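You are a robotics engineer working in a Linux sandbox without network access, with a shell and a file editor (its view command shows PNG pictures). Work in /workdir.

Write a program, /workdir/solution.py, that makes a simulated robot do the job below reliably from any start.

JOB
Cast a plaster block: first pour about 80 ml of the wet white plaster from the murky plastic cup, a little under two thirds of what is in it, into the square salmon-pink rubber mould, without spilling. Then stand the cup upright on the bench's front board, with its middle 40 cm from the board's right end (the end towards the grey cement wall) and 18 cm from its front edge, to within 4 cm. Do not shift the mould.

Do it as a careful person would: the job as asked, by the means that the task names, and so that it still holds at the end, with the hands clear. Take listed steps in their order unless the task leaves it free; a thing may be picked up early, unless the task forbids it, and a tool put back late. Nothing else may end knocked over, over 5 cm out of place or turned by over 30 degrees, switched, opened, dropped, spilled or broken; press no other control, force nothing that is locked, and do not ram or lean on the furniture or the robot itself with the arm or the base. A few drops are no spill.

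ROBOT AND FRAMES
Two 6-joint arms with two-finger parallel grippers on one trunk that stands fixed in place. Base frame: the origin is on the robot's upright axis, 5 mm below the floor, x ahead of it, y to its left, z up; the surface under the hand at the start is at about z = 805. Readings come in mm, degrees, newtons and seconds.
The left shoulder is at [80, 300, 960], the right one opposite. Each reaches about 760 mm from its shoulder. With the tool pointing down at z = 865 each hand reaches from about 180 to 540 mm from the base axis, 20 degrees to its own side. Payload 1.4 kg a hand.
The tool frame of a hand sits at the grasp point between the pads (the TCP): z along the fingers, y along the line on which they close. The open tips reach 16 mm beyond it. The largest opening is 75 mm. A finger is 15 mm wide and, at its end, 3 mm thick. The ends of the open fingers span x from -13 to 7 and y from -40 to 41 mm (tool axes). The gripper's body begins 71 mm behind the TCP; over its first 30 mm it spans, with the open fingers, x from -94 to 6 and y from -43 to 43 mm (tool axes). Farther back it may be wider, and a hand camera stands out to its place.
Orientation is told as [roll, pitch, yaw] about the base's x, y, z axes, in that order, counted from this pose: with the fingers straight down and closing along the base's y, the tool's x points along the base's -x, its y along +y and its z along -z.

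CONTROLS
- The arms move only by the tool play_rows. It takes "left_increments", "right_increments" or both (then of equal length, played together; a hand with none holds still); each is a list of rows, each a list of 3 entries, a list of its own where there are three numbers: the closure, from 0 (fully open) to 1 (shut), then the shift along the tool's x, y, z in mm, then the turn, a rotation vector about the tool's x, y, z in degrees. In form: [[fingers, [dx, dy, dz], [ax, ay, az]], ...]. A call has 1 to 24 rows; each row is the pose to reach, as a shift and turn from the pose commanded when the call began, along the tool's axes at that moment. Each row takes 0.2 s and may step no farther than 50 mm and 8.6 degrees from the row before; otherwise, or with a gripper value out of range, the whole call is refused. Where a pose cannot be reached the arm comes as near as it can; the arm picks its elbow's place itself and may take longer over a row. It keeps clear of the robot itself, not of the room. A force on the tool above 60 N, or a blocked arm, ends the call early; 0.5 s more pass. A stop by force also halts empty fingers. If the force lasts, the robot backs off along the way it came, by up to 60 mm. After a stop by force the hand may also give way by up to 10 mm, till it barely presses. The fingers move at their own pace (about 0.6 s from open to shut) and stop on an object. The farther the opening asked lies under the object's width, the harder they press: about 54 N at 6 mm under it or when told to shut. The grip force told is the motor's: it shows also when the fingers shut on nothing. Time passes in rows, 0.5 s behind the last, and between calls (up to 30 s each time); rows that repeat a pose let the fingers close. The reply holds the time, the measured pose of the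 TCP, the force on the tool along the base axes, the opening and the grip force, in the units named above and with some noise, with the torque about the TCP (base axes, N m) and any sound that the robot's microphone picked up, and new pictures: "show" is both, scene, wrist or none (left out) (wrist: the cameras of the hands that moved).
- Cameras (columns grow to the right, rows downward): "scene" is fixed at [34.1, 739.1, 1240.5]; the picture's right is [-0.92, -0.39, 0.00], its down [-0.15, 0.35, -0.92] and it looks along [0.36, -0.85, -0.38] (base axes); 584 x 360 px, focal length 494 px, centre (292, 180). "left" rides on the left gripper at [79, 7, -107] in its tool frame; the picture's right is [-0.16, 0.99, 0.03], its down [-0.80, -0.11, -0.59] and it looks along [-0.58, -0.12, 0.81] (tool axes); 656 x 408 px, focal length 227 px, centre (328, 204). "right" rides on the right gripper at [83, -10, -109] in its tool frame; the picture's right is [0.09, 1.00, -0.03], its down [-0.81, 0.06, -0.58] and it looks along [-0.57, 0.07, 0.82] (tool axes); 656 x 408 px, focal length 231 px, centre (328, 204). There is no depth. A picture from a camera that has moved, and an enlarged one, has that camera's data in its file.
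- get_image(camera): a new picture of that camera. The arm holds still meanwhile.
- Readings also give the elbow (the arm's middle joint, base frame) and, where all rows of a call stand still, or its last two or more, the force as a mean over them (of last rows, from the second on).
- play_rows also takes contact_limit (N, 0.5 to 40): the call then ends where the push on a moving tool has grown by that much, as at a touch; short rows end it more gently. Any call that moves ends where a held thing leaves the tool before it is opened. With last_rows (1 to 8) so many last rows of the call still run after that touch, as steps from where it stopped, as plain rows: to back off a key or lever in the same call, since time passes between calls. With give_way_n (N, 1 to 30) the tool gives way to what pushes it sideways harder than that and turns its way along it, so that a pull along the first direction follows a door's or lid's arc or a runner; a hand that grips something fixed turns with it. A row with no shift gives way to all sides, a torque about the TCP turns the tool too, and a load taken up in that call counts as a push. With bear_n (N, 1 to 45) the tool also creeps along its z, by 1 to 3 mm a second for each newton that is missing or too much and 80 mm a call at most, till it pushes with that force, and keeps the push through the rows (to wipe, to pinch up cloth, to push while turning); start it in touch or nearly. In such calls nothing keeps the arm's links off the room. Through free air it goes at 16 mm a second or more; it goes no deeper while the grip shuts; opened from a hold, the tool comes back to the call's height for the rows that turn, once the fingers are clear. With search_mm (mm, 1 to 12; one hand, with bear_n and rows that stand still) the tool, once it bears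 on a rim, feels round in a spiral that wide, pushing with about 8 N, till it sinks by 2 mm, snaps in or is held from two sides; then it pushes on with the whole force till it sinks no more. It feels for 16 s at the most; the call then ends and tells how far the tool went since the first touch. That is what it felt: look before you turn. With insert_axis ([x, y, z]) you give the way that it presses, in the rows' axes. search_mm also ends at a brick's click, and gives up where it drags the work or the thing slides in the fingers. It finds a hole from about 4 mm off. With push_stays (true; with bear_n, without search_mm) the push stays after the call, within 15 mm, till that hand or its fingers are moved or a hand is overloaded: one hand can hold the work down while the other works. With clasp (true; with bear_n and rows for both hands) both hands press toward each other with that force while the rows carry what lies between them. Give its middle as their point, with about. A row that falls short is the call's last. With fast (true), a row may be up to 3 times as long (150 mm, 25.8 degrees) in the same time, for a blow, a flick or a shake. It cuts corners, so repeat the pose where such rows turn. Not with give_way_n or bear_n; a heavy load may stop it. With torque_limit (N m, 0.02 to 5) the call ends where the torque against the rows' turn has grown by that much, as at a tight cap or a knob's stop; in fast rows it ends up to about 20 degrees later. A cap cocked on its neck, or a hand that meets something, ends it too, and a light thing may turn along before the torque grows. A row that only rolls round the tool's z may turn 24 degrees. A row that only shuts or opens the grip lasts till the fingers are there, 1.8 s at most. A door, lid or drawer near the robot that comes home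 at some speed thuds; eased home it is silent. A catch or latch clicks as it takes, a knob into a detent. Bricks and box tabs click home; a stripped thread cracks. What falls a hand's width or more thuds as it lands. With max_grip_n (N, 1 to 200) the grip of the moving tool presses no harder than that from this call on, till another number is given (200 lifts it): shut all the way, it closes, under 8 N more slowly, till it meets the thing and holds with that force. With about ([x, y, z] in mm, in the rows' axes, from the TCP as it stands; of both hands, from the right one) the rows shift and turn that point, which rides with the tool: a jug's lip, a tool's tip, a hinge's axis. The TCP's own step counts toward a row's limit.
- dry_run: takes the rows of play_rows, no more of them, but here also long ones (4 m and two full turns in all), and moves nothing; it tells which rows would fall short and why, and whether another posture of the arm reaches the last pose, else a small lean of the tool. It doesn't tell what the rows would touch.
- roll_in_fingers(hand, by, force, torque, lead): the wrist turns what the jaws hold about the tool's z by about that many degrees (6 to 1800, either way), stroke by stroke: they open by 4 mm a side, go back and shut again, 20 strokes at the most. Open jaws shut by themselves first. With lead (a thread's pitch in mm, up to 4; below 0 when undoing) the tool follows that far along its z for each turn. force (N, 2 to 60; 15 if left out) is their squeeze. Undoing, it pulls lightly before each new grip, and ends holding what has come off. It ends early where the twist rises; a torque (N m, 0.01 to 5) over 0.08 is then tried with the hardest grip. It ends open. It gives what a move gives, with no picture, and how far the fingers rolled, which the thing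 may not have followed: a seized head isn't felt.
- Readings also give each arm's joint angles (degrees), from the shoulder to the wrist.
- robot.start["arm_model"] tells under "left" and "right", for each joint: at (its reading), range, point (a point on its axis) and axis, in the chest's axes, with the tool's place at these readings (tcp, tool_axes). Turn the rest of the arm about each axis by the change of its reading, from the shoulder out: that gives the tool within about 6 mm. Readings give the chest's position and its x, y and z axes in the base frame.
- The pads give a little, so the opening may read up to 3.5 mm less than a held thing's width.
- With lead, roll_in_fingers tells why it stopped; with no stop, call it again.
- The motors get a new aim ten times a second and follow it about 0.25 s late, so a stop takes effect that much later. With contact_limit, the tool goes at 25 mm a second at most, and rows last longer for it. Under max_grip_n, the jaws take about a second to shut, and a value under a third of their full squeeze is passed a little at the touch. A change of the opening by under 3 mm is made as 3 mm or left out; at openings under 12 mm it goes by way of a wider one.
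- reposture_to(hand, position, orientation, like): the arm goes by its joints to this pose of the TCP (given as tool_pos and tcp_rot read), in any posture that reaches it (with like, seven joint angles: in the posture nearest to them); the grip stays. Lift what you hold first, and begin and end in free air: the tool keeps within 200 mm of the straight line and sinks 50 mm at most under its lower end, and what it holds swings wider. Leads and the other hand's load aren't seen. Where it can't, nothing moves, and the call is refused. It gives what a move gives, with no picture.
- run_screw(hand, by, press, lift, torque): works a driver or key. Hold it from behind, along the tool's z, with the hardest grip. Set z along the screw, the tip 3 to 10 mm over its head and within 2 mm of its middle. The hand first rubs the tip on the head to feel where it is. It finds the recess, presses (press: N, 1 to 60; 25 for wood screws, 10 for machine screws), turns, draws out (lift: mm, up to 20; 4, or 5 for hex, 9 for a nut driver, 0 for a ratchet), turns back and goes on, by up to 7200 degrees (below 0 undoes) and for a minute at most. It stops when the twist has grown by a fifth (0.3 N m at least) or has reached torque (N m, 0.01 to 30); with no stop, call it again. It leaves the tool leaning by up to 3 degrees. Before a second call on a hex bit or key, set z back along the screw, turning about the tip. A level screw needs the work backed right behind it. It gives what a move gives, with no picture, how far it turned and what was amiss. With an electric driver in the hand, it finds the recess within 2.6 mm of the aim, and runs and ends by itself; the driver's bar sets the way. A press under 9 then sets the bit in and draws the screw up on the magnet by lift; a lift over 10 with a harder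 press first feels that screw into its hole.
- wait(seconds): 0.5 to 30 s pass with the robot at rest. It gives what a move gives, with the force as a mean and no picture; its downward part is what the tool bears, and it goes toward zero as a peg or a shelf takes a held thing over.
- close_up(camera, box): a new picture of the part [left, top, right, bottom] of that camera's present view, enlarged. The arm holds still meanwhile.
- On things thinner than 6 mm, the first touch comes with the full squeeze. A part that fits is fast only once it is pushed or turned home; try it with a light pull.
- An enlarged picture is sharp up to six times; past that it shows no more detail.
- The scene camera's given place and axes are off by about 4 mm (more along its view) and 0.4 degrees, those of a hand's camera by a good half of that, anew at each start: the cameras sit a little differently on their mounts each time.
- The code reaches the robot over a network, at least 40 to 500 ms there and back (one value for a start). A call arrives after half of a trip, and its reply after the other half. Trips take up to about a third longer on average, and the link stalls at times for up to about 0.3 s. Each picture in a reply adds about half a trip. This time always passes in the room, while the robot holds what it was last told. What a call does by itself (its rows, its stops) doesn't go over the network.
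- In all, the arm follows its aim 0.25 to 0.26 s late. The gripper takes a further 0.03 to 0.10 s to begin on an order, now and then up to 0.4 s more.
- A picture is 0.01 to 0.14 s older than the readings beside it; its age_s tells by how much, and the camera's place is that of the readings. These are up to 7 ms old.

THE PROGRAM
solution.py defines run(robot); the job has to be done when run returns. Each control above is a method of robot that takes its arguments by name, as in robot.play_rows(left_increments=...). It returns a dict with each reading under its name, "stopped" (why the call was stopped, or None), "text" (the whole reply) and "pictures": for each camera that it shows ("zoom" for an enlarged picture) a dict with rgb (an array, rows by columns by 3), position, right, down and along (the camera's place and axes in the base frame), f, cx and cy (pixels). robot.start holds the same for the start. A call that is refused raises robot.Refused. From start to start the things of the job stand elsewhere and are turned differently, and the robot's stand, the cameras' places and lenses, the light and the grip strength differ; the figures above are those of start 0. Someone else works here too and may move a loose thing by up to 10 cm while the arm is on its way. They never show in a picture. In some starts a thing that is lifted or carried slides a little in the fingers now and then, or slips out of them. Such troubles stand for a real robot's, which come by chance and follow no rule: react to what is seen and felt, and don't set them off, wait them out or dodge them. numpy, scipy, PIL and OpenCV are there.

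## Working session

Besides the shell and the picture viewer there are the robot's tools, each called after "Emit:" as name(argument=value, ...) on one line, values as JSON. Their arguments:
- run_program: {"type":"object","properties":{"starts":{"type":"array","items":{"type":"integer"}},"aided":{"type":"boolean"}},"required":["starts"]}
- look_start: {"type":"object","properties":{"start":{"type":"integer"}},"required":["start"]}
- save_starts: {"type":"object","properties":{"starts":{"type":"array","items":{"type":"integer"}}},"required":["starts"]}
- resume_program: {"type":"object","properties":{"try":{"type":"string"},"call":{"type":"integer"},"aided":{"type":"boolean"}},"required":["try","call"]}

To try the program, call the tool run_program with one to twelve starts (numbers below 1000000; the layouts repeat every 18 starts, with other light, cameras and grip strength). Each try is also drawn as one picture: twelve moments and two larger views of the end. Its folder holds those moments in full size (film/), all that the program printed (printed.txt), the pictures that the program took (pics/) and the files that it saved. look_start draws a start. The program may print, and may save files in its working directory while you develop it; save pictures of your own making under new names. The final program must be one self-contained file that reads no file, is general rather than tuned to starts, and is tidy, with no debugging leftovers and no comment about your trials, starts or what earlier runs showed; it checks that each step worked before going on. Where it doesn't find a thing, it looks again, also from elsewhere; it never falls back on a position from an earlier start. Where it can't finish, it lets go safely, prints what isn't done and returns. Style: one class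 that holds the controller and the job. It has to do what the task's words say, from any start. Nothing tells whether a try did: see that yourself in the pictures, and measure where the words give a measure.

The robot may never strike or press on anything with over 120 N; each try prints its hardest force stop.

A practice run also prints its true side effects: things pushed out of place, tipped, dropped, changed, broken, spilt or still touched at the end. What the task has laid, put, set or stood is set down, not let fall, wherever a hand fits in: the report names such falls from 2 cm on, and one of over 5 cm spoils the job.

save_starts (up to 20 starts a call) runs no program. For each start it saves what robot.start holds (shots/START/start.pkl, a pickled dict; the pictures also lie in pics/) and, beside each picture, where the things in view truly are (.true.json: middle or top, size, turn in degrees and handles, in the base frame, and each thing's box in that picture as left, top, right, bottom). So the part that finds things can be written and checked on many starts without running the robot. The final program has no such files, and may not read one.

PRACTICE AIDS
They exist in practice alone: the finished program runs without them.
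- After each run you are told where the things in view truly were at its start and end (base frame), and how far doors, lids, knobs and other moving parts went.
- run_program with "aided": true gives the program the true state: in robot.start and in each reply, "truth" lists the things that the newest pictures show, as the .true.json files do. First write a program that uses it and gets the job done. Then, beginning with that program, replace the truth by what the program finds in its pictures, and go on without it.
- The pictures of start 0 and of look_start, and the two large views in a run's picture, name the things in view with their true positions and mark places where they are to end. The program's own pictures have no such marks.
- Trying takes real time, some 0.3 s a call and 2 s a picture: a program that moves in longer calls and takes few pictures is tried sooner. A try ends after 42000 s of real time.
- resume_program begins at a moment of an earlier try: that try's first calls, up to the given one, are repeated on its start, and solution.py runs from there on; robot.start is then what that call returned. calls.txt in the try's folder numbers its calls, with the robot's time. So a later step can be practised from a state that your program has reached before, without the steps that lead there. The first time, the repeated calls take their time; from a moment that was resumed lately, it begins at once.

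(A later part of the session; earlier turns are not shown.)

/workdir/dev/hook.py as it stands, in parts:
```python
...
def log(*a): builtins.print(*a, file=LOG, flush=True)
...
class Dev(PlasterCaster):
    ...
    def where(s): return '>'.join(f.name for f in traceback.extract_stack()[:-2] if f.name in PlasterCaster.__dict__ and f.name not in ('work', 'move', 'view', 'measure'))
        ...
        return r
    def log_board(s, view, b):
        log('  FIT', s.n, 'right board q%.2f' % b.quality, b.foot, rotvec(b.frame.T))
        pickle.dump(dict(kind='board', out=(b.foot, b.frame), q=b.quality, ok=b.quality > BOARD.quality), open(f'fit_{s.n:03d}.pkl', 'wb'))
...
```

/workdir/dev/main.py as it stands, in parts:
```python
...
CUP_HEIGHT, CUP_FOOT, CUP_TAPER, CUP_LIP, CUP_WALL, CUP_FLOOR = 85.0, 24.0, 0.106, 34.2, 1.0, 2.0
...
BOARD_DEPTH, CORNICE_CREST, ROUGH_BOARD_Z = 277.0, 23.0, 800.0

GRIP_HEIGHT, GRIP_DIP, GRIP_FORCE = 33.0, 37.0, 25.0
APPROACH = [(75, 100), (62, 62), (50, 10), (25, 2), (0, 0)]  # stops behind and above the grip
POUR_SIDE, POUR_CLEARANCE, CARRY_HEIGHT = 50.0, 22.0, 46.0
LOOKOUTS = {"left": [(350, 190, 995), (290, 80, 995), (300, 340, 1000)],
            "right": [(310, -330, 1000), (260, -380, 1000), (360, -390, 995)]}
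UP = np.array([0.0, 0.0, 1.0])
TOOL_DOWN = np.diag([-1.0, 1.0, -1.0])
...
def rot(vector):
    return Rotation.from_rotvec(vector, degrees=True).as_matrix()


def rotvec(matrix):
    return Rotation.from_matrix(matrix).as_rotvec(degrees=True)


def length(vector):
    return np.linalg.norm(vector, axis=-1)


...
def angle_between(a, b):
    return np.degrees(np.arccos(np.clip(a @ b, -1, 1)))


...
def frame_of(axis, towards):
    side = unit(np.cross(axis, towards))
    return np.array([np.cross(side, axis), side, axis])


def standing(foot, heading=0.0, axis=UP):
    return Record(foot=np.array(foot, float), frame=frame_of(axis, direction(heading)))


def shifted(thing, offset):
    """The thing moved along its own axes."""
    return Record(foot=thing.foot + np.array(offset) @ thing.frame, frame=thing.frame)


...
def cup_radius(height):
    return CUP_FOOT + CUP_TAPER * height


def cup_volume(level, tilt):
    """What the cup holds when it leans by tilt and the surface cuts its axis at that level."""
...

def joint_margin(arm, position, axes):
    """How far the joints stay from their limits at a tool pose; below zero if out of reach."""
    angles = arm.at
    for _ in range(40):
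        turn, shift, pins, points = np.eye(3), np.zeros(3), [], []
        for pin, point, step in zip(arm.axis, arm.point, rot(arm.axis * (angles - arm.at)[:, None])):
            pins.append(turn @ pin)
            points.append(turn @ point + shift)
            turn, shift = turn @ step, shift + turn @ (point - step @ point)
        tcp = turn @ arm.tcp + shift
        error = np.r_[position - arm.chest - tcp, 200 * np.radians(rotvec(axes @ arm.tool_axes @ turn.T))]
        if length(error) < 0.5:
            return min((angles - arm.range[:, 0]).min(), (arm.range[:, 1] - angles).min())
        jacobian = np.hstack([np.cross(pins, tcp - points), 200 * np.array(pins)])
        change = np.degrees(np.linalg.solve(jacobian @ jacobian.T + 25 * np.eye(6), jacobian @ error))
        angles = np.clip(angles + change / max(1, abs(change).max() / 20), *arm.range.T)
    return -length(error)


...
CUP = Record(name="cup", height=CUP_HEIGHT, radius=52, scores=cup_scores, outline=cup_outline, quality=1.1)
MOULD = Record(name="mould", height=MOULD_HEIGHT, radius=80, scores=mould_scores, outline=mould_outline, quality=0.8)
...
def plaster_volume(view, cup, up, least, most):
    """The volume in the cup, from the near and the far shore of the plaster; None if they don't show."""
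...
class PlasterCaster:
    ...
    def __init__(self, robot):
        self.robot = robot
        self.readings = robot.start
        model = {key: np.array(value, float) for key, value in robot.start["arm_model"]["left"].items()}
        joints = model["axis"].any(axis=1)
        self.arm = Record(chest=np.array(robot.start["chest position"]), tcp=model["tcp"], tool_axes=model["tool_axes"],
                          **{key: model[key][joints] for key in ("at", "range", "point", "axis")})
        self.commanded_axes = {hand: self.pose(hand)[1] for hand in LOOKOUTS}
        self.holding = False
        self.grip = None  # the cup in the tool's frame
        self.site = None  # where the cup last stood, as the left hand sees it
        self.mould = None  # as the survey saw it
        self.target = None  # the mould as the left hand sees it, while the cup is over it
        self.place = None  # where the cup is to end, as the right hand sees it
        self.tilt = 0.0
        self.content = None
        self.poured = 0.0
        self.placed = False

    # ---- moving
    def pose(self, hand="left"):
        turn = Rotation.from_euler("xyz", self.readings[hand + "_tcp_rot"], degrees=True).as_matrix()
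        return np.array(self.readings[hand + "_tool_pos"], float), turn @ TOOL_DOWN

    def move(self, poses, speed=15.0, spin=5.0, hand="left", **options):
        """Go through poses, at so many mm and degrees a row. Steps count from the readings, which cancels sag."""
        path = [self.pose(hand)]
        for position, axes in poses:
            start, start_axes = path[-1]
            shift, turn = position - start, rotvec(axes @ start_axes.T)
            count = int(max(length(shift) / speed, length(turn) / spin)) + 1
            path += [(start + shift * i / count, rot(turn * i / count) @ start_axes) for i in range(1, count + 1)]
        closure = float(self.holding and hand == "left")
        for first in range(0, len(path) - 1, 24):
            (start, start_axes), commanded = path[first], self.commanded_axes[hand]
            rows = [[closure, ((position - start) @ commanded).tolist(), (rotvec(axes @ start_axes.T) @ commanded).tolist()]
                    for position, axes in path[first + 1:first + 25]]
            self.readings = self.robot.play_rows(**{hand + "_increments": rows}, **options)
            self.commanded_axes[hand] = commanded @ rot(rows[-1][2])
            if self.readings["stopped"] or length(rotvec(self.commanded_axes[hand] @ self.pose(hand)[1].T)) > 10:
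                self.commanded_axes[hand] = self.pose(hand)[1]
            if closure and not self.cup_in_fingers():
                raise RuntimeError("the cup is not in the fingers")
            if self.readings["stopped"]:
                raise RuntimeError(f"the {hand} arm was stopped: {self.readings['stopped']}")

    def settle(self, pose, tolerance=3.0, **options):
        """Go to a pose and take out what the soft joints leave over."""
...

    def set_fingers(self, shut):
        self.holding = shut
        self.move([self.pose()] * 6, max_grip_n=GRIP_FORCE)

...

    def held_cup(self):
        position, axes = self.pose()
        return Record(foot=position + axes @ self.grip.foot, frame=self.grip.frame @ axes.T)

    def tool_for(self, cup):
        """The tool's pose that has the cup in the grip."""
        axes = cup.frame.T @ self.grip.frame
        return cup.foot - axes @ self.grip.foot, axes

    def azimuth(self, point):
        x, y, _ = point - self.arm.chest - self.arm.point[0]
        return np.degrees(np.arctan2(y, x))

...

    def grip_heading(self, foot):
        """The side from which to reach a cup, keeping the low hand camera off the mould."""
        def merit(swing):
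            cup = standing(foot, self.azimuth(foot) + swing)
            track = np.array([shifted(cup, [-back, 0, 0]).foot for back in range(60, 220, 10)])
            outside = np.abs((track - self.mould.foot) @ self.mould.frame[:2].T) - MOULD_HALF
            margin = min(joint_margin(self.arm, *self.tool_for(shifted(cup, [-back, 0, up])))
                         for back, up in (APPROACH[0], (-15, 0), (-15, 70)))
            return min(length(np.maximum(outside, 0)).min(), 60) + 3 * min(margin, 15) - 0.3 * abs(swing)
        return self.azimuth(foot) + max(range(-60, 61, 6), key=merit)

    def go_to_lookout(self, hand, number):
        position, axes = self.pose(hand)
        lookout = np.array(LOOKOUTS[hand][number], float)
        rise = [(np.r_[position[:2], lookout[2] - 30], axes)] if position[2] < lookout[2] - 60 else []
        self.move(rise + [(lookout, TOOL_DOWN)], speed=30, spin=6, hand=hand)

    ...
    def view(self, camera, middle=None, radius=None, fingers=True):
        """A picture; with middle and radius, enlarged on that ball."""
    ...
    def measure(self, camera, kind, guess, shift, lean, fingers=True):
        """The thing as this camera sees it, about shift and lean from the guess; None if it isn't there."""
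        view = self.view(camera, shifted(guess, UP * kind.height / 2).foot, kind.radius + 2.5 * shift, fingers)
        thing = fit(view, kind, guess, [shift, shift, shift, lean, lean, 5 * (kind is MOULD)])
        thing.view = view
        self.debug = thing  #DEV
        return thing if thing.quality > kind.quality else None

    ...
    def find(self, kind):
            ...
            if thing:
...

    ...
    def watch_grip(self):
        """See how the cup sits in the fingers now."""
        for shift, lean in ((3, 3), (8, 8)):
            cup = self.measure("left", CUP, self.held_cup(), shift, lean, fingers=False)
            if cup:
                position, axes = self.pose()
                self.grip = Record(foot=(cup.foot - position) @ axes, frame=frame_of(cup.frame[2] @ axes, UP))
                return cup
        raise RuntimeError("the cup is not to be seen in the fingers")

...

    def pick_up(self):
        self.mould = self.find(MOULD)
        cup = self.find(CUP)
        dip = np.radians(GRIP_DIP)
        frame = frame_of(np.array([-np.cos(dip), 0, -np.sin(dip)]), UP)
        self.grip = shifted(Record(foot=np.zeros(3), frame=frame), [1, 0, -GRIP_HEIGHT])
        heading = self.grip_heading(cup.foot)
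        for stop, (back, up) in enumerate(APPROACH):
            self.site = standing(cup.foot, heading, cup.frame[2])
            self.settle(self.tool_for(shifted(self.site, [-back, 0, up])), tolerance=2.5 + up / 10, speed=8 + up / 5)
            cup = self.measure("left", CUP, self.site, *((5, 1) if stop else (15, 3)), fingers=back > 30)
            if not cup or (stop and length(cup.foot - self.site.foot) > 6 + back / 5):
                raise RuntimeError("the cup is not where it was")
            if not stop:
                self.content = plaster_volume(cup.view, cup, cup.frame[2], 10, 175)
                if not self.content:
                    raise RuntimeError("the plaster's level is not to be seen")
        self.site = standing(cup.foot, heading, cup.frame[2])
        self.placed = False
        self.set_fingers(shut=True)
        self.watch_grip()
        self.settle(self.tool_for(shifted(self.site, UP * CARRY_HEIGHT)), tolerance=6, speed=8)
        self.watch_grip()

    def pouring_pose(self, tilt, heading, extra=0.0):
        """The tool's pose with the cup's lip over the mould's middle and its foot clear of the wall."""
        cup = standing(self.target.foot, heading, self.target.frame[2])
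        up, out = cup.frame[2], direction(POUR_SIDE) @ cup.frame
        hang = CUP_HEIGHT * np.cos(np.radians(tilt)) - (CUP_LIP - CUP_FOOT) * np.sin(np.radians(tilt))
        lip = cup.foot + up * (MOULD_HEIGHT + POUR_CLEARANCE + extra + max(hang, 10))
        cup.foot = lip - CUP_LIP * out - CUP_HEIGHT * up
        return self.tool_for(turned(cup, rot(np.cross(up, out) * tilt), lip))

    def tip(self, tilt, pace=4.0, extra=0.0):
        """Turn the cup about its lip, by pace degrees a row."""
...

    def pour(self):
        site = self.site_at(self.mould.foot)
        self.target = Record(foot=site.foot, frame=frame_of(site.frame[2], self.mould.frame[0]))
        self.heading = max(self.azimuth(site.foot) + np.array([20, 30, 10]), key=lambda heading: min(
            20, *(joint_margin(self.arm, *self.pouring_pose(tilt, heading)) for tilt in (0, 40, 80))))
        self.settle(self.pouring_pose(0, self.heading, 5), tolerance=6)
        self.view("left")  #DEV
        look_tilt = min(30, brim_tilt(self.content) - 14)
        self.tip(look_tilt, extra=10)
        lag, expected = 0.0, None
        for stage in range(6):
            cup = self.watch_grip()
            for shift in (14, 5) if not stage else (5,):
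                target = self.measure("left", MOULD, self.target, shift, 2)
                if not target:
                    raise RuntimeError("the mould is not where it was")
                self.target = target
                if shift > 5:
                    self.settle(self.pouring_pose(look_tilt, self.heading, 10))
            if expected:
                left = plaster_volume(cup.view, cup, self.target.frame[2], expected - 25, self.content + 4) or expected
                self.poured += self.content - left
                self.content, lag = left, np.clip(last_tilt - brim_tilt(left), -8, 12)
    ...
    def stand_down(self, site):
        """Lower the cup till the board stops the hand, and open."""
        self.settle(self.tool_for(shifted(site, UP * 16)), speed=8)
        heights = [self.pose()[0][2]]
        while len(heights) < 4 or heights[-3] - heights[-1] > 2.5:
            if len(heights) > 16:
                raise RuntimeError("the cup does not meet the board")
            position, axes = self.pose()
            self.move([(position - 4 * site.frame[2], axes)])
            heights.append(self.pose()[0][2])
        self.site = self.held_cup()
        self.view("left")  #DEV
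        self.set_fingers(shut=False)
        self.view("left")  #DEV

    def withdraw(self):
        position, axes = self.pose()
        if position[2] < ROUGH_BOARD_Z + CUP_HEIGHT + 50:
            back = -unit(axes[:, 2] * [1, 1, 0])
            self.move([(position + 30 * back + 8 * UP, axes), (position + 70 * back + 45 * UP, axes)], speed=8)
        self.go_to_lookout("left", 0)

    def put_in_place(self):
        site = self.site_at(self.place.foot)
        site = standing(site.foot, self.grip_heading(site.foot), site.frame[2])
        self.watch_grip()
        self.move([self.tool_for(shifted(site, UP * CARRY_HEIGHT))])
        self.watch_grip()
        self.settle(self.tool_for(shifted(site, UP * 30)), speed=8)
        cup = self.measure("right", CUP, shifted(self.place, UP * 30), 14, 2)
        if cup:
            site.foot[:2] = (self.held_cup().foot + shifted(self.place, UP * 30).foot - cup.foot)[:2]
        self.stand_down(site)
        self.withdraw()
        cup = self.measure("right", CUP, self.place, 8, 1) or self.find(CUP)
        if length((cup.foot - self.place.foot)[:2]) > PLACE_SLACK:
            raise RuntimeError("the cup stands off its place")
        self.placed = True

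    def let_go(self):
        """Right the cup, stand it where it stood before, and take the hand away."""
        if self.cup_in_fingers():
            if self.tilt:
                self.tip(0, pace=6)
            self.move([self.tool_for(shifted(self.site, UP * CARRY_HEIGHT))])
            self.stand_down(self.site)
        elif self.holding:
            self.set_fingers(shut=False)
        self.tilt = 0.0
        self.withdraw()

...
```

View /tmp/m.png

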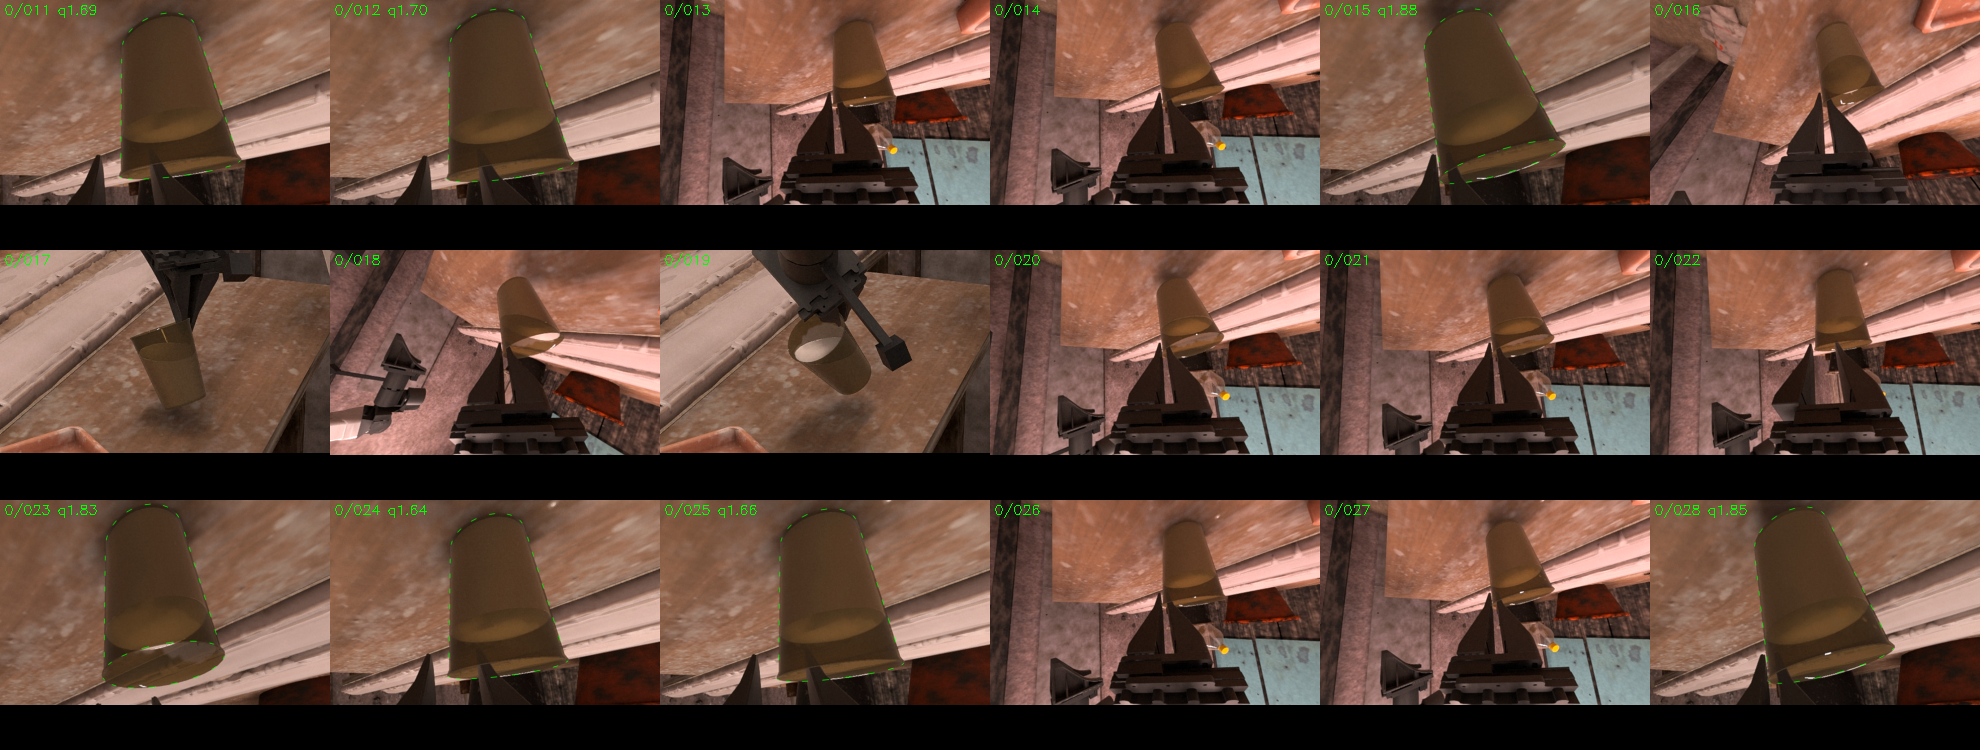

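```bash
cd /workdir/dev; cp main.py main_across.py; python3 - <<'EOF'
s=open('main.py').read()
def rep(a,b,n=1):
    global s
    assert s.count(a)>=1,a
    s=s.replace(a,b)
def between(a,b,new):
    global s
    i=s.index(a);j=s.index(b,i);s=s[:i]+new+s[j:]
between('GRIP_HEIGHT, GRIP_DIP','LOOKOUTS =','''GRIP_DIP, GRIP_FORCE, GRIP_ABOVE_PLASTER, GRIP_SLIDE = 41.0, 30.0, 18.0, 50.0
OPEN, AJAR, SHUT = 0.0, 0.5, 1.0
APPROACH = [(60, 60), (0, 36), (0, 0)]  # stops behind and above the grip
POUR_SIDE, POUR_CLEARANCE, CARRY_HEIGHT = 68.0, 22.0, 46.0
''')
rep('        self.holding = False\n','        self.closure = OPEN\n')
rep('closure = float(self.holding and hand == "left")','closure = self.closure if hand == "left" else OPEN')
rep('if closure and not self.cup_in_fingers():','if closure == SHUT and not self.cup_in_fingers():')
between('    def set_fingers','    def held_cup','''    def set_fingers(self, closure):
        self.closure = closure
        self.move([self.pose()] * 6, max_grip_n=GRIP_FORCE)

    def cup_in_fingers(self):
        return self.closure == SHUT and self.readings["left_finger_gap"] > 0.8

''')
between('    def grip_heading','    def go_to_lookout','')
rep('''frame=frame_of(cup.frame[2] @ axes, UP))
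''','''frame=frame_of(cup.frame[2] @ axes, UP))
                self.log_grip()  #DEV
''')
between('    def pick_up','    def pouring_pose','''    def pick_up(self):
        self.mould = self.find(MOULD)
        cup = self.find(CUP)
        heading, self.grip, self.closure = self.azimuth(cup.foot), wall_grip(CUP_HEIGHT - 8), AJAR
        for stop, (back, up) in enumerate(APPROACH):
            self.site = standing(cup.foot, heading, cup.frame[2])
            self.settle(self.tool_for(shifted(self.site, [-back, 0, up])), tolerance=2 + up / 12, speed=6 + up / 5)
            cup = self.measure("left", CUP, self.site, *((5, 1) if stop else (15, 3)))
            if not cup or (stop and length(cup.foot - self.site.foot) > 5 + up / 3):
                raise RuntimeError("the cup is not where it was")
            if not stop:
                self.content = plaster_volume(cup.view, cup, cup.frame[2], 10, 175)
                if not self.content:
                    raise RuntimeError("the plaster's level is not to be seen")
                level = optimize.brentq(lambda h: cup_volume(h, 0) - self.content, 0, CUP_HEIGHT)
                self.grip = wall_grip(max(level + GRIP_ABOVE_PLASTER, CUP_HEIGHT - 10))
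        self.site = standing(cup.foot, heading, cup.frame[2])
        self.set_fingers(SHUT)
        self.watch_grip()
        self.settle(self.tool_for(shifted(self.site, UP * CARRY_HEIGHT)), tolerance=6, speed=8)
        self.watch_grip()

''')
rep('''def joint_margin(''','''def wall_grip(height):
    """The cup in the frame of a tool that pinches its right wall from above, flat to the wall's taper."""
    axes = rot([np.degrees(CUP_TAPER), 0, 0]) @ rot([0, GRIP_DIP - 90, 0]) @ TOOL_DOWN
    return Record(foot=np.array([3, cup_radius(height) - 2, -height]) @ axes, frame=axes)


def joint_margin(''')
rep('''                target = self.measure("left", MOULD, self.target, shift, 2)
''','''                target = self.sight_mould(shift)
''')
rep('''            self.view("left")  #DEV
            self.tip(look_tilt, pace=6''','''            last_tilt = angle_between(self.watch_grip().frame[2], self.target.frame[2])
            self.tip(look_tilt, pace=6''')
rep('self.set_fingers(shut=False)','self.set_fingers(AJAR)')
between('    def withdraw','    def put_in_place','''    def withdraw(self):
        position, axes = self.pose()
        if position[2] < ROUGH_BOARD_Z + CUP_HEIGHT + 50:
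            self.move([(position + 55 * UP, axes)], speed=8)
        self.closure = OPEN
        self.go_to_lookout("left", 0)

''')
rep('self.grip_heading(site.foot)','self.azimuth(site.foot)')
rep('elif self.holding:','elif self.closure == SHUT:')
rep('        self.placed = True\n','');rep('        self.placed = False\n','')
open('main.py','w').write(s)
h=open('hook.py').read()
h=h.replace('''    def log_board(''','''    def log_grip(s):
        g = s.grip; log('  GRIP tcp in cup', g.frame @ -g.foot, 'rot', rotvec(g.frame @ wall_grip(77).frame.T), 'gap', s.readings['left_finger_gap'], 't', s.readings['clock'], s.where(), 'tilt %.0f' % s.tilt)
    def log_board(''')
open('hook.py','w').write(h)
open('x4.py','w').write('''
def sight_mould(s, shift):
    a = s.measure('left', MOULD, s.target, shift, 2)
    if shift > 5:
        for cam in ('scene', 'right'):
            s.measure(cam, MOULD, s.mould, 6 if cam == 'scene' else 15, 0.5 if cam == 'scene' else 2.5); s.measure(cam, CUP, s.held_cup(), 14, 3)
        s.view('left')
    c, m = s.robot.T['murky plastic cup'], s.robot.T['square block mould']
    off = shifted(s.held_cup(), UP * 42.5).foot - c['centre']
    t = standing(np.array(m['centre']) - 14 * UP + off, m['yaw'], s.target.frame[2]); log('  TARGET', t.foot, 'off', off, 'hand', a and a.foot - t.foot)
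    return t
Dev.sight_mould = sight_mould
''')
EOF
cat main.py hook.py x4.py > ../solution.py; python3 -c "import ast;ast.parse(open('/workdir/solution.py').read())"
```

```text
(no output)
```

Emit:
run_program(starts=[0,1,2,3,4,5,6,7,8,9,10,11], aided=true)

```text
start 0: the program ran to its end; ended at 117 s after 113 calls; force stops 0; side effects: none; picture: runs/012_start0/film.png
truly, at the start (base frame, mm): murky plastic cup middle [398.0, 25.0, 847.0], turned 69.0 degrees; square block mould middle [434.0, 204.0, 819.0], turned 58.0 degrees; right of the front board top [433.0, -204.0, 805.0], turned -86.0 degrees; front cornice mould middle [587.0, 463.0, 821.0], turned -86.0 degrees; back cornice mould middle [746.0, 474.0, 821.0], turned -86.0 degrees
truly, at the end (base frame, mm): murky plastic cup middle [467.0, -72.0, 847.0], turned 69.0 degrees; square block mould middle [434.0, 204.0, 819.0], turned 58.0 degrees; right of the front board top [433.0, -204.0, 805.0], turned -86.0 degrees; front cornice mould middle [587.0, 463.0, 821.0], turned -86.0 degrees
Poured 78 ml; the cup stands at its place.

start 1: the program ran to its end; ended at 146 s after 164 calls; force stops 0; side effects: none; picture: runs/012_start1/film.png
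truly, at the start (base frame, mm): murky plastic cup middle [445.0, -17.0, 837.0], turned 49.0 degrees; square block mould middle [424.0, 237.0, 809.0], turned -46.0 degrees; right of the front board top [476.0, -211.0, 795.0], turned -89.0 degrees
truly, at the end (base frame, mm): murky plastic cup middle [519.0, -85.0, 837.0], turned 53.0 degrees; square block mould middle [424.0, 237.0, 809.0], turned -46.0 degrees; right of the front board top [476.0, -211.0, 795.0], turned -89.0 degrees
Starting afresh: the cup is not in the fingers.
Poured 81 ml; the cup stands at its place.

start 2: the program ran to its end; ended at 110 s after 118 calls; force stops 0; side effects: none; picture: runs/012_start2/film.png
truly, at the start (base frame, mm): murky plastic cup middle [422.0, -48.0, 840.0], turned -61.0 degrees; square block mould middle [492.0, 201.0, 811.0], turned -101.0 degrees; right of the front board top [413.0, -250.0, 797.0], turned -96.0 degrees; front cornice mould middle [681.0, 379.0, 813.0], turned -96.0 degrees
truly, at the end (base frame, mm): murky plastic cup middle [455.0, -140.0, 840.0], turned -59.0 degrees; square block mould middle [492.0, 201.0, 811.0], turned -101.0 degrees; right of the front board top [413.0, -250.0, 797.0], turned -96.0 degrees; front cornice mould middle [681.0, 379.0, 813.0], turned -96.0 degrees
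Poured 77 ml; the cup stands at its place.

start 3: the program ran to its end; ended at 137 s after 118 calls; force stops 0; side effects: none; picture: runs/012_start3/film.png
truly, at the start (base frame, mm): murky plastic cup middle [362.0, 24.0, 840.0], turned 12.0 degrees; square block mould middle [493.0, 315.0, 812.0], turned -96.0 degrees; right of the front board top [413.0, -226.0, 798.0], turned -93.0 degrees; front cornice mould middle [648.0, 417.0, 814.0], turned -93.0 degrees; back cornice mould middle [807.0, 409.0, 814.0], turned -93.0 degrees
truly, at the end (base frame, mm): murky plastic cup middle [448.0, -115.0, 840.0], turned -1.0 degrees; square block mould middle [493.0, 315.0, 812.0], turned -96.0 degrees; right of the front board top [413.0, -226.0, 798.0], turned -93.0 degrees; front cornice mould middle [648.0, 417.0, 814.0], turned -93.0 degrees
Poured 76 ml; the cup stands at its place.

start 4: the program ran to its end; ended at 92 s after 120 calls; force stops 0; side effects: none; picture: runs/012_start4/film.png
truly, at the start (base frame, mm): murky plastic cup middle [424.0, -27.0, 852.0], turned 77.0 degrees; square block mould middle [478.0, 215.0, 823.0], turned -16.0 degrees; right of the front board top [409.0, -291.0, 809.0], turned -96.0 degrees; front cornice mould middle [678.0, 338.0, 825.0], turned -96.0 degrees; back cornice mould middle [837.0, 321.0, 825.0], turned -96.0 degrees
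truly, at the end (base frame, mm): murky plastic cup middle [469.0, -170.0, 852.0], turned 59.0 degrees; square block mould middle [478.0, 215.0, 823.0], turned -16.0 degrees; right of the front board top [409.0, -291.0, 809.0], turned -96.0 degrees; front cornice mould middle [678.0, 338.0, 825.0], turned -96.0 degrees
Poured 80 ml; the cup stands at its place.

start 5: the program ran to its end; ended at 123 s after 116 calls; force stops 0; side effects: none; picture: runs/012_start5/film.png
truly, at the start (base frame, mm): murky plastic cup middle [473.0, 54.0, 844.0], turned 117.0 degrees; square block mould middle [389.0, 205.0, 816.0], turned 3.0 degrees; right of the front board top [467.0, -182.0, 802.0], turned -87.0 degrees; front cornice mould middle [636.0, 480.0, 818.0], turned -87.0 degrees; back cornice mould middle [796.0, 488.0, 818.0], turned -87.0 degrees
truly, at the end (base frame, mm): murky plastic cup middle [503.0, -58.0, 844.0], turned 111.0 degrees; square block mould middle [389.0, 205.0, 816.0], turned 3.0 degrees; right of the front board top [467.0, -182.0, 802.0], turned -87.0 degrees; front cornice mould middle [636.0, 480.0, 818.0], turned -87.0 degrees
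Poured 79 ml; the cup stands at its place.

start 6: the program ran to its end; ended at 172 s after 255 calls; force stops 0; side effects: cup tipped; spilled 101 ml or g; something was spilt; picture: runs/012_start6/film.png
truly, at the start (base frame, mm): murky plastic cup middle [473.0, 148.0, 851.0], turned -170.0 degrees; square block mould middle [323.0, 284.0, 822.0], turned 78.0 degrees; right of the front board top [437.0, -166.0, 808.0], turned -84.0 degrees; front cornice mould middle [566.0, 506.0, 824.0], turned -84.0 degrees; back cornice mould middle [725.0, 523.0, 824.0], turned -84.0 degrees
truly, at the end (base frame, mm): murky plastic cup middle [345.0, 158.0, 837.0], turned 174.0 degrees; square block mould middle [323.0, 284.0, 822.0], turned 78.0 degrees; right of the front board top [437.0, -166.0, 808.0], turned -84.0 degrees; front cornice mould middle [566.0, 506.0, 824.0], turned -84.0 degrees
Starting afresh: the cup is not in the fingers.
Starting afresh: no upright cup is to be seen.
Starting afresh: no upright cup is to be seen.
Starting afresh: no upright cup is to be seen.
Not done: 0 of 80 ml are poured and the cup is not at its place.

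start 7: the program ran to its end; ended at 142 s after 127 calls; force stops 0; side effects: none; picture: runs/012_start7/film.png
truly, at the start (base frame, mm): murky plastic cup middle [415.0, -101.0, 838.0], turned -157.0 degrees; square block mould middle [464.0, 239.0, 809.0], turned -175.0 degrees; right of the front board top [462.0, -279.0, 795.0], turned -90.0 degrees; front cornice mould middle [662.0, 376.0, 811.0], turned -90.0 degrees; back cornice mould middle [822.0, 376.0, 811.0], turned -90.0 degrees
truly, at the end (base frame, mm): murky plastic cup middle [505.0, -139.0, 838.0], turned -141.0 degrees; square block mould middle [464.0, 239.0, 809.0], turned -175.0 degrees; right of the front board top [462.0, -279.0, 795.0], turned -90.0 degrees; front cornice mould middle [662.0, 376.0, 811.0], turned -90.0 degrees
Poured 79 ml; the cup stands at its place.

start 8: the program ran to its end; ended at 95 s after 128 calls; force stops 0; side effects: none; picture: runs/012_start8/film.png
truly, at the start (base frame, mm): murky plastic cup middle [505.0, -52.0, 836.0], turned -128.0 degrees; square block mould middle [534.0, 203.0, 808.0], turned -106.0 degrees; right of the front board top [471.0, -277.0, 794.0], turned -94.0 degrees
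truly, at the end (base frame, mm): murky plastic cup middle [512.0, -137.0, 836.0], turned -147.0 degrees; square block mould middle [534.0, 203.0, 808.0], turned -106.0 degrees; right of the front board top [471.0, -277.0, 794.0], turned -94.0 degrees
Poured 77 ml; the cup stands at its place.

start 9: the program ran to its end; ended at 123 s after 117 calls; force stops 0; side effects: none; picture: runs/012_start9/film.png
truly, at the start (base frame, mm): murky plastic cup middle [464.0, 72.0, 840.0], turned 66.0 degrees; square block mould middle [456.0, 324.0, 811.0], turned 10.0 degrees; right of the front board top [461.0, -196.0, 797.0], turned -88.0 degrees
truly, at the end (base frame, mm): murky plastic cup middle [502.0, -68.0, 840.0], turned 39.0 degrees; square block mould middle [456.0, 324.0, 811.0], turned 10.0 degrees; right of the front board top [461.0, -196.0, 797.0], turned -88.0 degrees; front cornice mould middle [635.0, 465.0, 813.0], turned -88.0 degrees
Poured 76 ml; the cup stands at its place.

start 10: the program ran to its end; ended at 128 s after 116 calls; force stops 0; side effects: none; picture: runs/012_start10/film.png
truly, at the start (base frame, mm): murky plastic cup middle [404.0, 30.0, 850.0], turned 58.0 degrees; square block mould middle [346.0, 181.0, 822.0], turned -125.0 degrees; right of the front board top [403.0, -223.0, 808.0], turned -89.0 degrees; front cornice mould middle [592.0, 435.0, 824.0], turned -89.0 degrees; back cornice mould middle [752.0, 438.0, 824.0], turned -89.0 degrees
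truly, at the end (base frame, mm): murky plastic cup middle [445.0, -103.0, 850.0], turned 49.0 degrees; square block mould middle [346.0, 181.0, 822.0], turned -125.0 degrees; right of the front board top [403.0, -223.0, 808.0], turned -89.0 degrees; front cornice mould middle [592.0, 435.0, 824.0], turned -89.0 degrees
Poured 77 ml; the cup stands at its place.

start 11: the program ran to its end; ended at 64 s after 93 calls; force stops 0; side effects: none; picture: runs/012_start11/film.png
truly, at the start (base frame, mm): murky plastic cup middle [420.0, 118.0, 837.0], turned -7.0 degrees; square block mould middle [419.0, 274.0, 808.0], turned 67.0 degrees; right of the front board top [445.0, -224.0, 794.0], turned -85.0 degrees; front cornice mould middle [594.0, 444.0, 810.0], turned -85.0 degrees
truly, at the end (base frame, mm): murky plastic cup middle [420.0, 118.0, 837.0], turned -7.0 degrees; square block mould middle [419.0, 274.0, 808.0], turned 67.0 degrees; right of the front board top [445.0, -224.0, 794.0], turned -85.0 degrees; front cornice mould middle [594.0, 444.0, 810.0], turned -85.0 degrees
Starting afresh: the cup is not where it was.
Starting afresh: the cup is not where it was.
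Starting afresh: the cup is not where it was.
Starting afresh: the cup is not where it was.
Not done: 0 of 80 ml are poured and the cup is not at its place.
```

```bash
cd /workdir/runs; for s in 6 1; do echo == $s; grep -v '^ view' 012_start$s/log.txt | awk '/set_fingers/{f=1} f{print; n++} /PRINT/{if(f)exit}' | cut -c1-230|head -50; done; echo == 11; grep -E 'FIT|LEVEL|PRINT' 012_start11/log.txt | head -14; for s in 0 1 2 3 4 5 7 8 9 10; do echo == $s; grep -E 'GRIP' 012_start$s/log.txt | sed 's/  GRIP tcp in cup//; s/>watch_grip//' | awk 'NR<=2||NR==4||NR==5{print} {l=$0} END{print l}'; grep -E 'CHECK|END' 012_start$s/log.txt; done
```

```text
== 6
mv 29 t 31.7 l pick_up>set_fingers [463.8 121.5 877.7] err [ 0.4  0.7 -0.2] [ 0.1 -0.2  0.2] F [0.1, -1.6, 1.0] gap 8.2 34.0 tilt 0.0
  FIT 14 left cup ok q1.67 [473.1 145.4 800.7] d [-0.5 -0.6  1.1] turn [ 1. -1.  0.] tilt 1.8
  GRIP tcp in cup [ -3.9 -27.5  76.3] rot [-1.2  0.6 -4.2] gap 8.2 t 31.7 pick_up>watch_grip tilt 0
mv 32 t 34.7 l pick_up>settle [455.3 130.4 900. ] err [-11.7   4.2 -23.5] [1.1 4.  0.3] F [-1.8, -0.7, -7.3] gap 8.2 33.8 tilt 0.0
mv 33 t 36.4 l pick_up>settle [465.  125.9 919.9] err [-2.  -0.3 -3.6] [ 0.1  0.8 -0.3] F [2.6, -1.5, -3.3] gap 7.8 33.4 tilt 0.0
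  FIT 15 left cup ok q1.96 [473.8 147.4 842. ] d [ 0.3 -0.4 -0.1] turn [-0.3 -0.2 -0. ] tilt 4.0
  GRIP tcp in cup [ -4.1 -27.5  76.4] rot [-1.   0.9 -4.4] gap 7.8 t 36.4 pick_up>watch_grip tilt 0
TEXT 36 stopped in row 12 (left hand): the held thing left the tool; the commanded pose is now the measured one clock: 41.0
left_tool_pos: [335.4, 219.3, 959.1]
left_tcp_rot: [4.8, -50.1, 6.7]
left_contact_force: [-0.8, 0.8, -0.4]
left_torque: [0.0, -0.02, -0.01]
left_finger_gap: 0.0
left_grasp_force: 39.0
left_joint angles: [30.7, -24.3, 0.0, 138.5, 24.8, 122.0, 27.3]
left_elbow: [-16.0, 345.1, 1201.1]
right_tool_pos: [312.5, -331.3, 999.0]
right_tcp_rot: [-0.6, -0.1, 0.0]
right_contact_force: [-1.1, 1.4, 0.1]
right_torque: [0.0, 0.02, 0.0]
right_finger_gap: 75.1
right_grasp_force: 0.0
right_joint angles: [-5.7, 5.5, 0.0, 94.5, 79.8, 90.6, -5.7]
right_elbow: [105.1, -303.9, 1223.1]
left joints allow a turn about the tool's z of: [160.0, -90.0]
chest position: [0.1, -0.0, 959.9]
chest axes: [[1.0, 0.0, 0.0], [0.0, 1.0, 0.0], [0.0, 0.0, 1.0]]
stopped in row 12 (left hand): the held thing left the tool; the commanded pose is now the measured one
mv 36 t 41.0 l pour>settle [335.4 219.3 959.1] err [17.8 -5.3 25.2] [ 1.2 -4.5 -0.6] F [-0.8, 0.8, -0.4] gap 0.0 39.0 tilt 0.0
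PRINT Starting afresh: the cup is not in the fingers.
== 1
mv 27 t 23.9 l pick_up>set_fingers [425.8 -37.1 868.6] err [1.1 0.6 0.5] [ 0.1 -0.2  0.2] F [-0.5, 0.4, 0.3] gap 8.2 37.3 tilt 0.0
  FIT 13 left cup ok q1.67 [443.1 -15.4 793.3] d [-1.2  1.2  2.7] turn [-0.5 -0.8  0. ] tilt 1.8
  GRIP tcp in cup [ -2.9 -30.   74.3] rot [-0.1  0.9 -5.2] gap 8.2 t 23.9 pick_up>watch_grip tilt 0
mv 30 t 26.3 l pick_up>settle [418.9 -33.5 893.4] err [ -8.9   2.5 -20.8] [ 1.7  2.9 -0.1] F [-1.9, -0.2, -6.3] gap 8.2 38.0 tilt 0.0
mv 31 t 27.5 l pick_up>settle [425.6 -36.1 910.5] err [-2.2 -0.1 -3.7] [ 0.2  0.9 -0. ] F [-0.6, -0.7, -4.3] gap 8.2 37.5 tilt 0.0
  FIT 14 left cup ok q1.93 [443.3 -16.1 834.7] d [ 0.5 -0.7 -0.2] turn [-0.1  0.1  0. ] tilt 3.0
  GRIP tcp in cup [ -3.8 -30.   74.5] rot [ 0.1  0.8 -5.4] gap 8.2 t 27.5 pick_up>watch_grip tilt 0
TEXT 34 stopped in row 4 (left hand): the held thing left the tool; the commanded pose is now the measured one clock: 29.7
left_tool_pos: [437.8, 5.3, 935.4]
left_tcp_rot: [7.5, -50.1, -38.1]
left_contact_force: [-0.3, -0.4, -1.5]
left_torque: [-0.02, 0.0, 0.0]
left_finger_gap: 0.0
left_grasp_force: 0.1
left_joint angles: [41.2, 15.4, 0.0, 109.8, 5.0, 99.8, 2.0]
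left_elbow: [128.0, 241.0, 1214.8]
right_tool_pos: [312.8, -330.5, 997.2]
right_tcp_rot: [-0.2, -0.3, -0.3]
right_contact_force: [0.5, 0.1, 0.4]
right_torque: [-0.02, 0.01, 0.01]
right_finger_gap: 75.0
right_grasp_force: 0.1
right_joint angles: [-5.8, 5.5, 0.0, 94.9, 79.3, 90.2, -5.6]
right_elbow: [105.1, -305.0, 1222.9]
left joints allow a turn about the tool's z of: [120.0, -120.0]
chest position: [-0.1, 0.1, 960.0]
chest axes: [[1.0, 0.0, 0.0], [0.0, 1.0, 0.0], [0.0, 0.0, 1.0]]
stopped in row 4 (left hand): the held thing left the tool; the commanded pose is now the measured one
mv 34 t 29.7 l pour>settle [437.8   5.3 935.4] err [   0.4 -177.    11. ] [ -0.3  -3.4 -38.2] F [-0.3, -0.4, -1.5] gap 0.0 0.1 tilt 0.0
PRINT Starting afresh: the cup is not in the fingers.
== 11
  FIT 1 right board q1.65 [ 324.3 -511.5  795.2] [-1.1 -2.6  2.8]
  FIT 5 scene mould ok q1.21 [406.  275.  792.8] d [-19.   -0.   -7.2] turn [-0.1 -0.2 -2.9] tilt 0.3
  FIT 9 scene cup ok q2.06 [416.7 120.4 798. ] d [ 1.7  5.4 -2. ] turn [-0.   0.2 -0. ] tilt 0.2
  FIT 10 left cup ok q1.16 [405.5 128.9 801.2] d [-11.2   8.5   3.2] turn [-1.4  1.2  0. ] tilt 2.0
  LEVEL 10 77.76795787199035 score 3.15 level 40.7 tilt 0.0 range 10 175
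  FIT 11 left cup NO q0.91 [409.  127.9 803.5] d [ 3.5 -1.   2.3] turn [-0.1  0.5  0. ] tilt 2.4
PRINT Starting afresh: the cup is not where it was.
  FIT 15 scene mould ok q1.22 [406.9 275.1 793.4] d [-18.1   0.1  -6.6] turn [-0.2 -0.3 -2.9] tilt 0.4
  FIT 19 scene cup ok q2.04 [416.2 120.2 797.6] d [ 1.2  5.2 -2.4] turn [ 0.   0.1 -0. ] tilt 0.1
  FIT 20 left cup ok q1.16 [405.  129.1 800. ] d [-11.1   8.9   2.4] turn [-1.2  1.9  0. ] tilt 2.3
  LEVEL 20 144.4919440901169 score 3.48 level 66.5 tilt 0.0 range 10 175
  FIT 21 left cup NO q1.01 [408.9 127.4 802. ] d [ 3.8 -1.7  2. ] turn [-0.1  1.5 -0. ] tilt 3.7
PRINT Starting afresh: the cup is not where it was.
  FIT 25 scene mould ok q1.24 [406.3 275.1 792.8] d [-18.7  -4.9  -7.2] turn [-0.2  0.1 -3.4] tilt 0.3
== 0
 [ -0.8 -30.1  76.8] rot [-0.1 -0.3 -5.2] gap 7.8 t 27.1 pick_up tilt 0
 [ -1.5 -30.2  77. ] rot [ 0.4  0.1 -5.6] gap 7.8 t 31.5 pick_up tilt 0
 [ -1.5 -30.3  77. ] rot [ 0.1  0.2 -5.3] gap 7.4 t 57.0 pour tilt 63
 [ -1.9 -30.4  77.2] rot [ 0.3  0.4 -5.5] gap 7.4 t 63.0 pour tilt 26
 [ -1.5 -30.7  76.9] rot [ 0.4  1.2 -5.6] gap 7.4 t 91.4 put_in_place tilt 0
END poured 77.72883864366733 content 46.050059575263056 clock 111.1 cpu 7.65460054 calls 103
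CHECK end scene 51.570760679335066 2.55
CHECK end right 47.75501212635424 2.81
== 1
 [ -2.9 -30.   74.3] rot [-0.1  0.9 -5.2] gap 8.2 t 23.9 pick_up tilt 0
 [ -3.8 -30.   74.5] rot [ 0.1  0.8 -5.4] gap 8.2 t 27.5 pick_up tilt 0
 [-10.1 -33.5  88.6] rot [-0.2 -1.3 -5. ] gap 4.6 t 58.7 pick_up tilt 0
 [-10.6 -33.4  88.8] rot [-0.  -1.3 -5.2] gap 4.6 t 67.0 pour tilt 27
 [ -9.3 -32.9  90.1] rot [-2.5 -1.4 -3.1] gap 3.4 t 126.2 put_in_place tilt 0
END poured 81.34019327903158 content 41.6291729673106 clock 142.9 cpu 10.513396854 calls 154
CHECK end right 43.36856326465141 2.38
== 2
 [  0.1 -29.9  76. ] rot [ 0.3 -0.1 -5.5] gap 7.0 t 26.0 pick_up tilt 0
 [  0.8 -29.7  76.3] rot [ 1.   0.1 -6.2] gap 6.8 t 30.2 pick_up tilt 0
 [ -0.6 -30.   76. ] rot [ 1.5  1.1 -6.6] gap 6.5 t 55.0 pour tilt 64
 [ -0.4 -30.1  76.7] rot [ 1.6  2.8 -6.8] gap 6.3 t 60.4 pour tilt 27
 [ -1.4 -29.7  77.2] rot [ 1.4  4.3 -6.7] gap 6.1 t 87.8 put_in_place tilt 0
END poured 76.50778665673661 content 44.85530707609286 clock 105.1 cpu 7.736493497 calls 104
== 3
 [ -5.5 -27.   76.3] rot [-1.   0.7 -4.4] gap 7.7 t 31.2 pick_up tilt 0
 [ -5.4 -26.9  76.4] rot [-1.2  0.7 -4.3] gap 7.7 t 35.9 pick_up tilt 0
 [ -5.6 -26.9  76.9] rot [-1.2  0.5 -4.3] gap 7.7 t 68.6 pour tilt 64
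 [ -5.6 -27.   76.4] rot [-1.1  0.7 -4.3] gap 7.7 t 74.8 pour tilt 27
 [ -8.9 -27.8  78.7] rot [ 1.3  8.  -6.9] gap 5.8 t 108.2 put_in_place tilt 0
END poured 76.27170791507967 content 46.69765833126251 clock 128.7 cpu 7.585753103 calls 106
CHECK end right 47.75501212635424 3.06
== 4
 [ -3.9 -26.2  75.6] rot [-0.7 -0.6 -4.7] gap 10.4 t 22.4 pick_up tilt 0
 [ -4.4 -26.   75.1] rot [-0.7 -0.5 -4.7] gap 10.4 t 25.8 pick_up tilt 0
 [ -3.9 -27.1  75.7] rot [-0.8 -0.2 -4.6] gap 10.0 t 45.0 pour tilt 63
 [ -3.9 -26.8  75.6] rot [-0.6 -0.2 -4.7] gap 10.0 t 49.8 pour tilt 26
 [ -6.8 -29.   76. ] rot [-0.1  8.5 -5.5] gap 7.6 t 73.9 put_in_place tilt 0
END poured 79.6361335939271 content 44.14276462500328 clock 89.8 cpu 8.035174560000002 calls 110
CHECK end scene 47.75501212635424 3.09
== 5
 [  1.7 -27.6  76.1] rot [-1.4  1.4 -4.1] gap 8.1 t 28.0 pick_up tilt 0
 [  2.  -27.7  76.6] rot [-1.6  1.8 -3.9] gap 8.1 t 32.5 pick_up tilt 0
 [  1.5 -27.5  77.4] rot [-1.7  1.5 -3.8] gap 7.8 t 60.0 pour tilt 63
 [  1.2 -27.7  77. ] rot [-1.4  1.7 -4.1] gap 7.8 t 66.0 pour tilt 26
 [  1.  -27.8  76.3] rot [-1.3  1.9 -4.2] gap 7.5 t 95.5 put_in_place tilt 0
END poured 79.01264308309787 content 44.76625513583251 clock 115.6 cpu 7.822396128 calls 104
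CHECK end scene 48.38636426040767 2.88
== 7
 [ -0.6 -28.1  76.2] rot [ 0.4  1.3 -5.7] gap 9.3 t 32.6 pick_up tilt 0
 [ -1.1 -28.4  76.8] rot [ 0.9  3.6 -6.2] gap 8.7 t 37.6 pick_up tilt 0
 [ -2.8 -29.1  77.7] rot [ 0.8  9.8 -6.5] gap 6.6 t 70.2 pour tilt 63
 [ -2.9 -29.3  77.5] rot [ 0.9 10.  -6.6] gap 6.3 t 76.4 pour tilt 26
 [ -2.5 -28.5  77.1] rot [ 0.8 10.5 -6.6] gap 6.3 t 107.7 put_in_place tilt 0
END poured 79.01045245776734 content 44.76844576116303 clock 131.2 cpu 8.570213314 calls 117
CHECK end scene 42.133456551029546 2.84
== 8
 [ -2.8 -30.3  74.6] rot [ 0.3 -0.  -5.5] gap 8.3 t 21.2 pick_up tilt 0
 [ -5.8 -31.2  74.2] rot [ 2.2  1.2 -7.2] gap 7.7 t 24.9 pick_up tilt 0
 [ -5.7 -31.3  76.7] rot [ 1.4  9.6 -7.1] gap 6.1 t 46.3 pour tilt 64
 [ -6.  -31.4  76.8] rot [ 1.4  9.7 -7.1] gap 6.1 t 51.2 pour tilt 27
 [ -7.6 -31.3  77.7] rot [ 1.2 15.5 -7.4] gap 5.3 t 75.7 put_in_place tilt 0
END poured 76.98557354667716 content 45.98379269966504 clock 91.9 cpu 8.099725816 calls 114
== 9
 [ -6.4 -28.3  75.6] rot [-0.4  1.6 -5. ] gap 7.8 t 27.8 pick_up tilt 0
 [ -7.9 -28.7  76.4] rot [ 1.   1.7 -6.2] gap 7.4 t 32.3 pick_up tilt 0
 [ -8.  -28.6  77. ] rot [ 0.2  2.8 -5.6] gap 7.0 t 60.2 pour tilt 63
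 [ -8.1 -29.   77.3] rot [ 0.5  3.  -5.9] gap 7.0 t 66.1 pour tilt 26
 [ -9.1 -29.2  76.9] rot [ 0.9  6.2 -6.4] gap 6.2 t 96.0 put_in_place tilt 0
END poured 76.47680709332661 content 47.302091125603766 clock 116.5 cpu 7.6372147980000005 calls 105
CHECK end scene 49.01792131634184 2.94
CHECK end right 48.38636426040767 3.13
== 10
 [ -5.1 -29.   72.3] rot [-0.4  2.4 -5. ] gap 7.9 t 31.6 pick_up tilt 0
 [ -6.  -28.8  72.3] rot [-0.2  1.8 -5.2] gap 7.9 t 36.0 pick_up tilt 0
 [ -5.2 -28.9  72.8] rot [ 0.   2.5 -5.4] gap 7.7 t 63.6 pour tilt 64
 [ -5.6 -29.1  72.4] rot [ 0.   2.6 -5.4] gap 7.7 t 69.6 pour tilt 27
 [ -6.3 -28.2  72.1] rot [ 0.5  2.3 -5.8] gap 7.6 t 99.3 put_in_place tilt 0
END poured 76.93801980628176 content 46.03134644006043 clock 122.2 cpu 7.545969055 calls 108
CHECK end scene 38.457909290986336 2.31
CHECK end right 47.75501212635424 3.17
```

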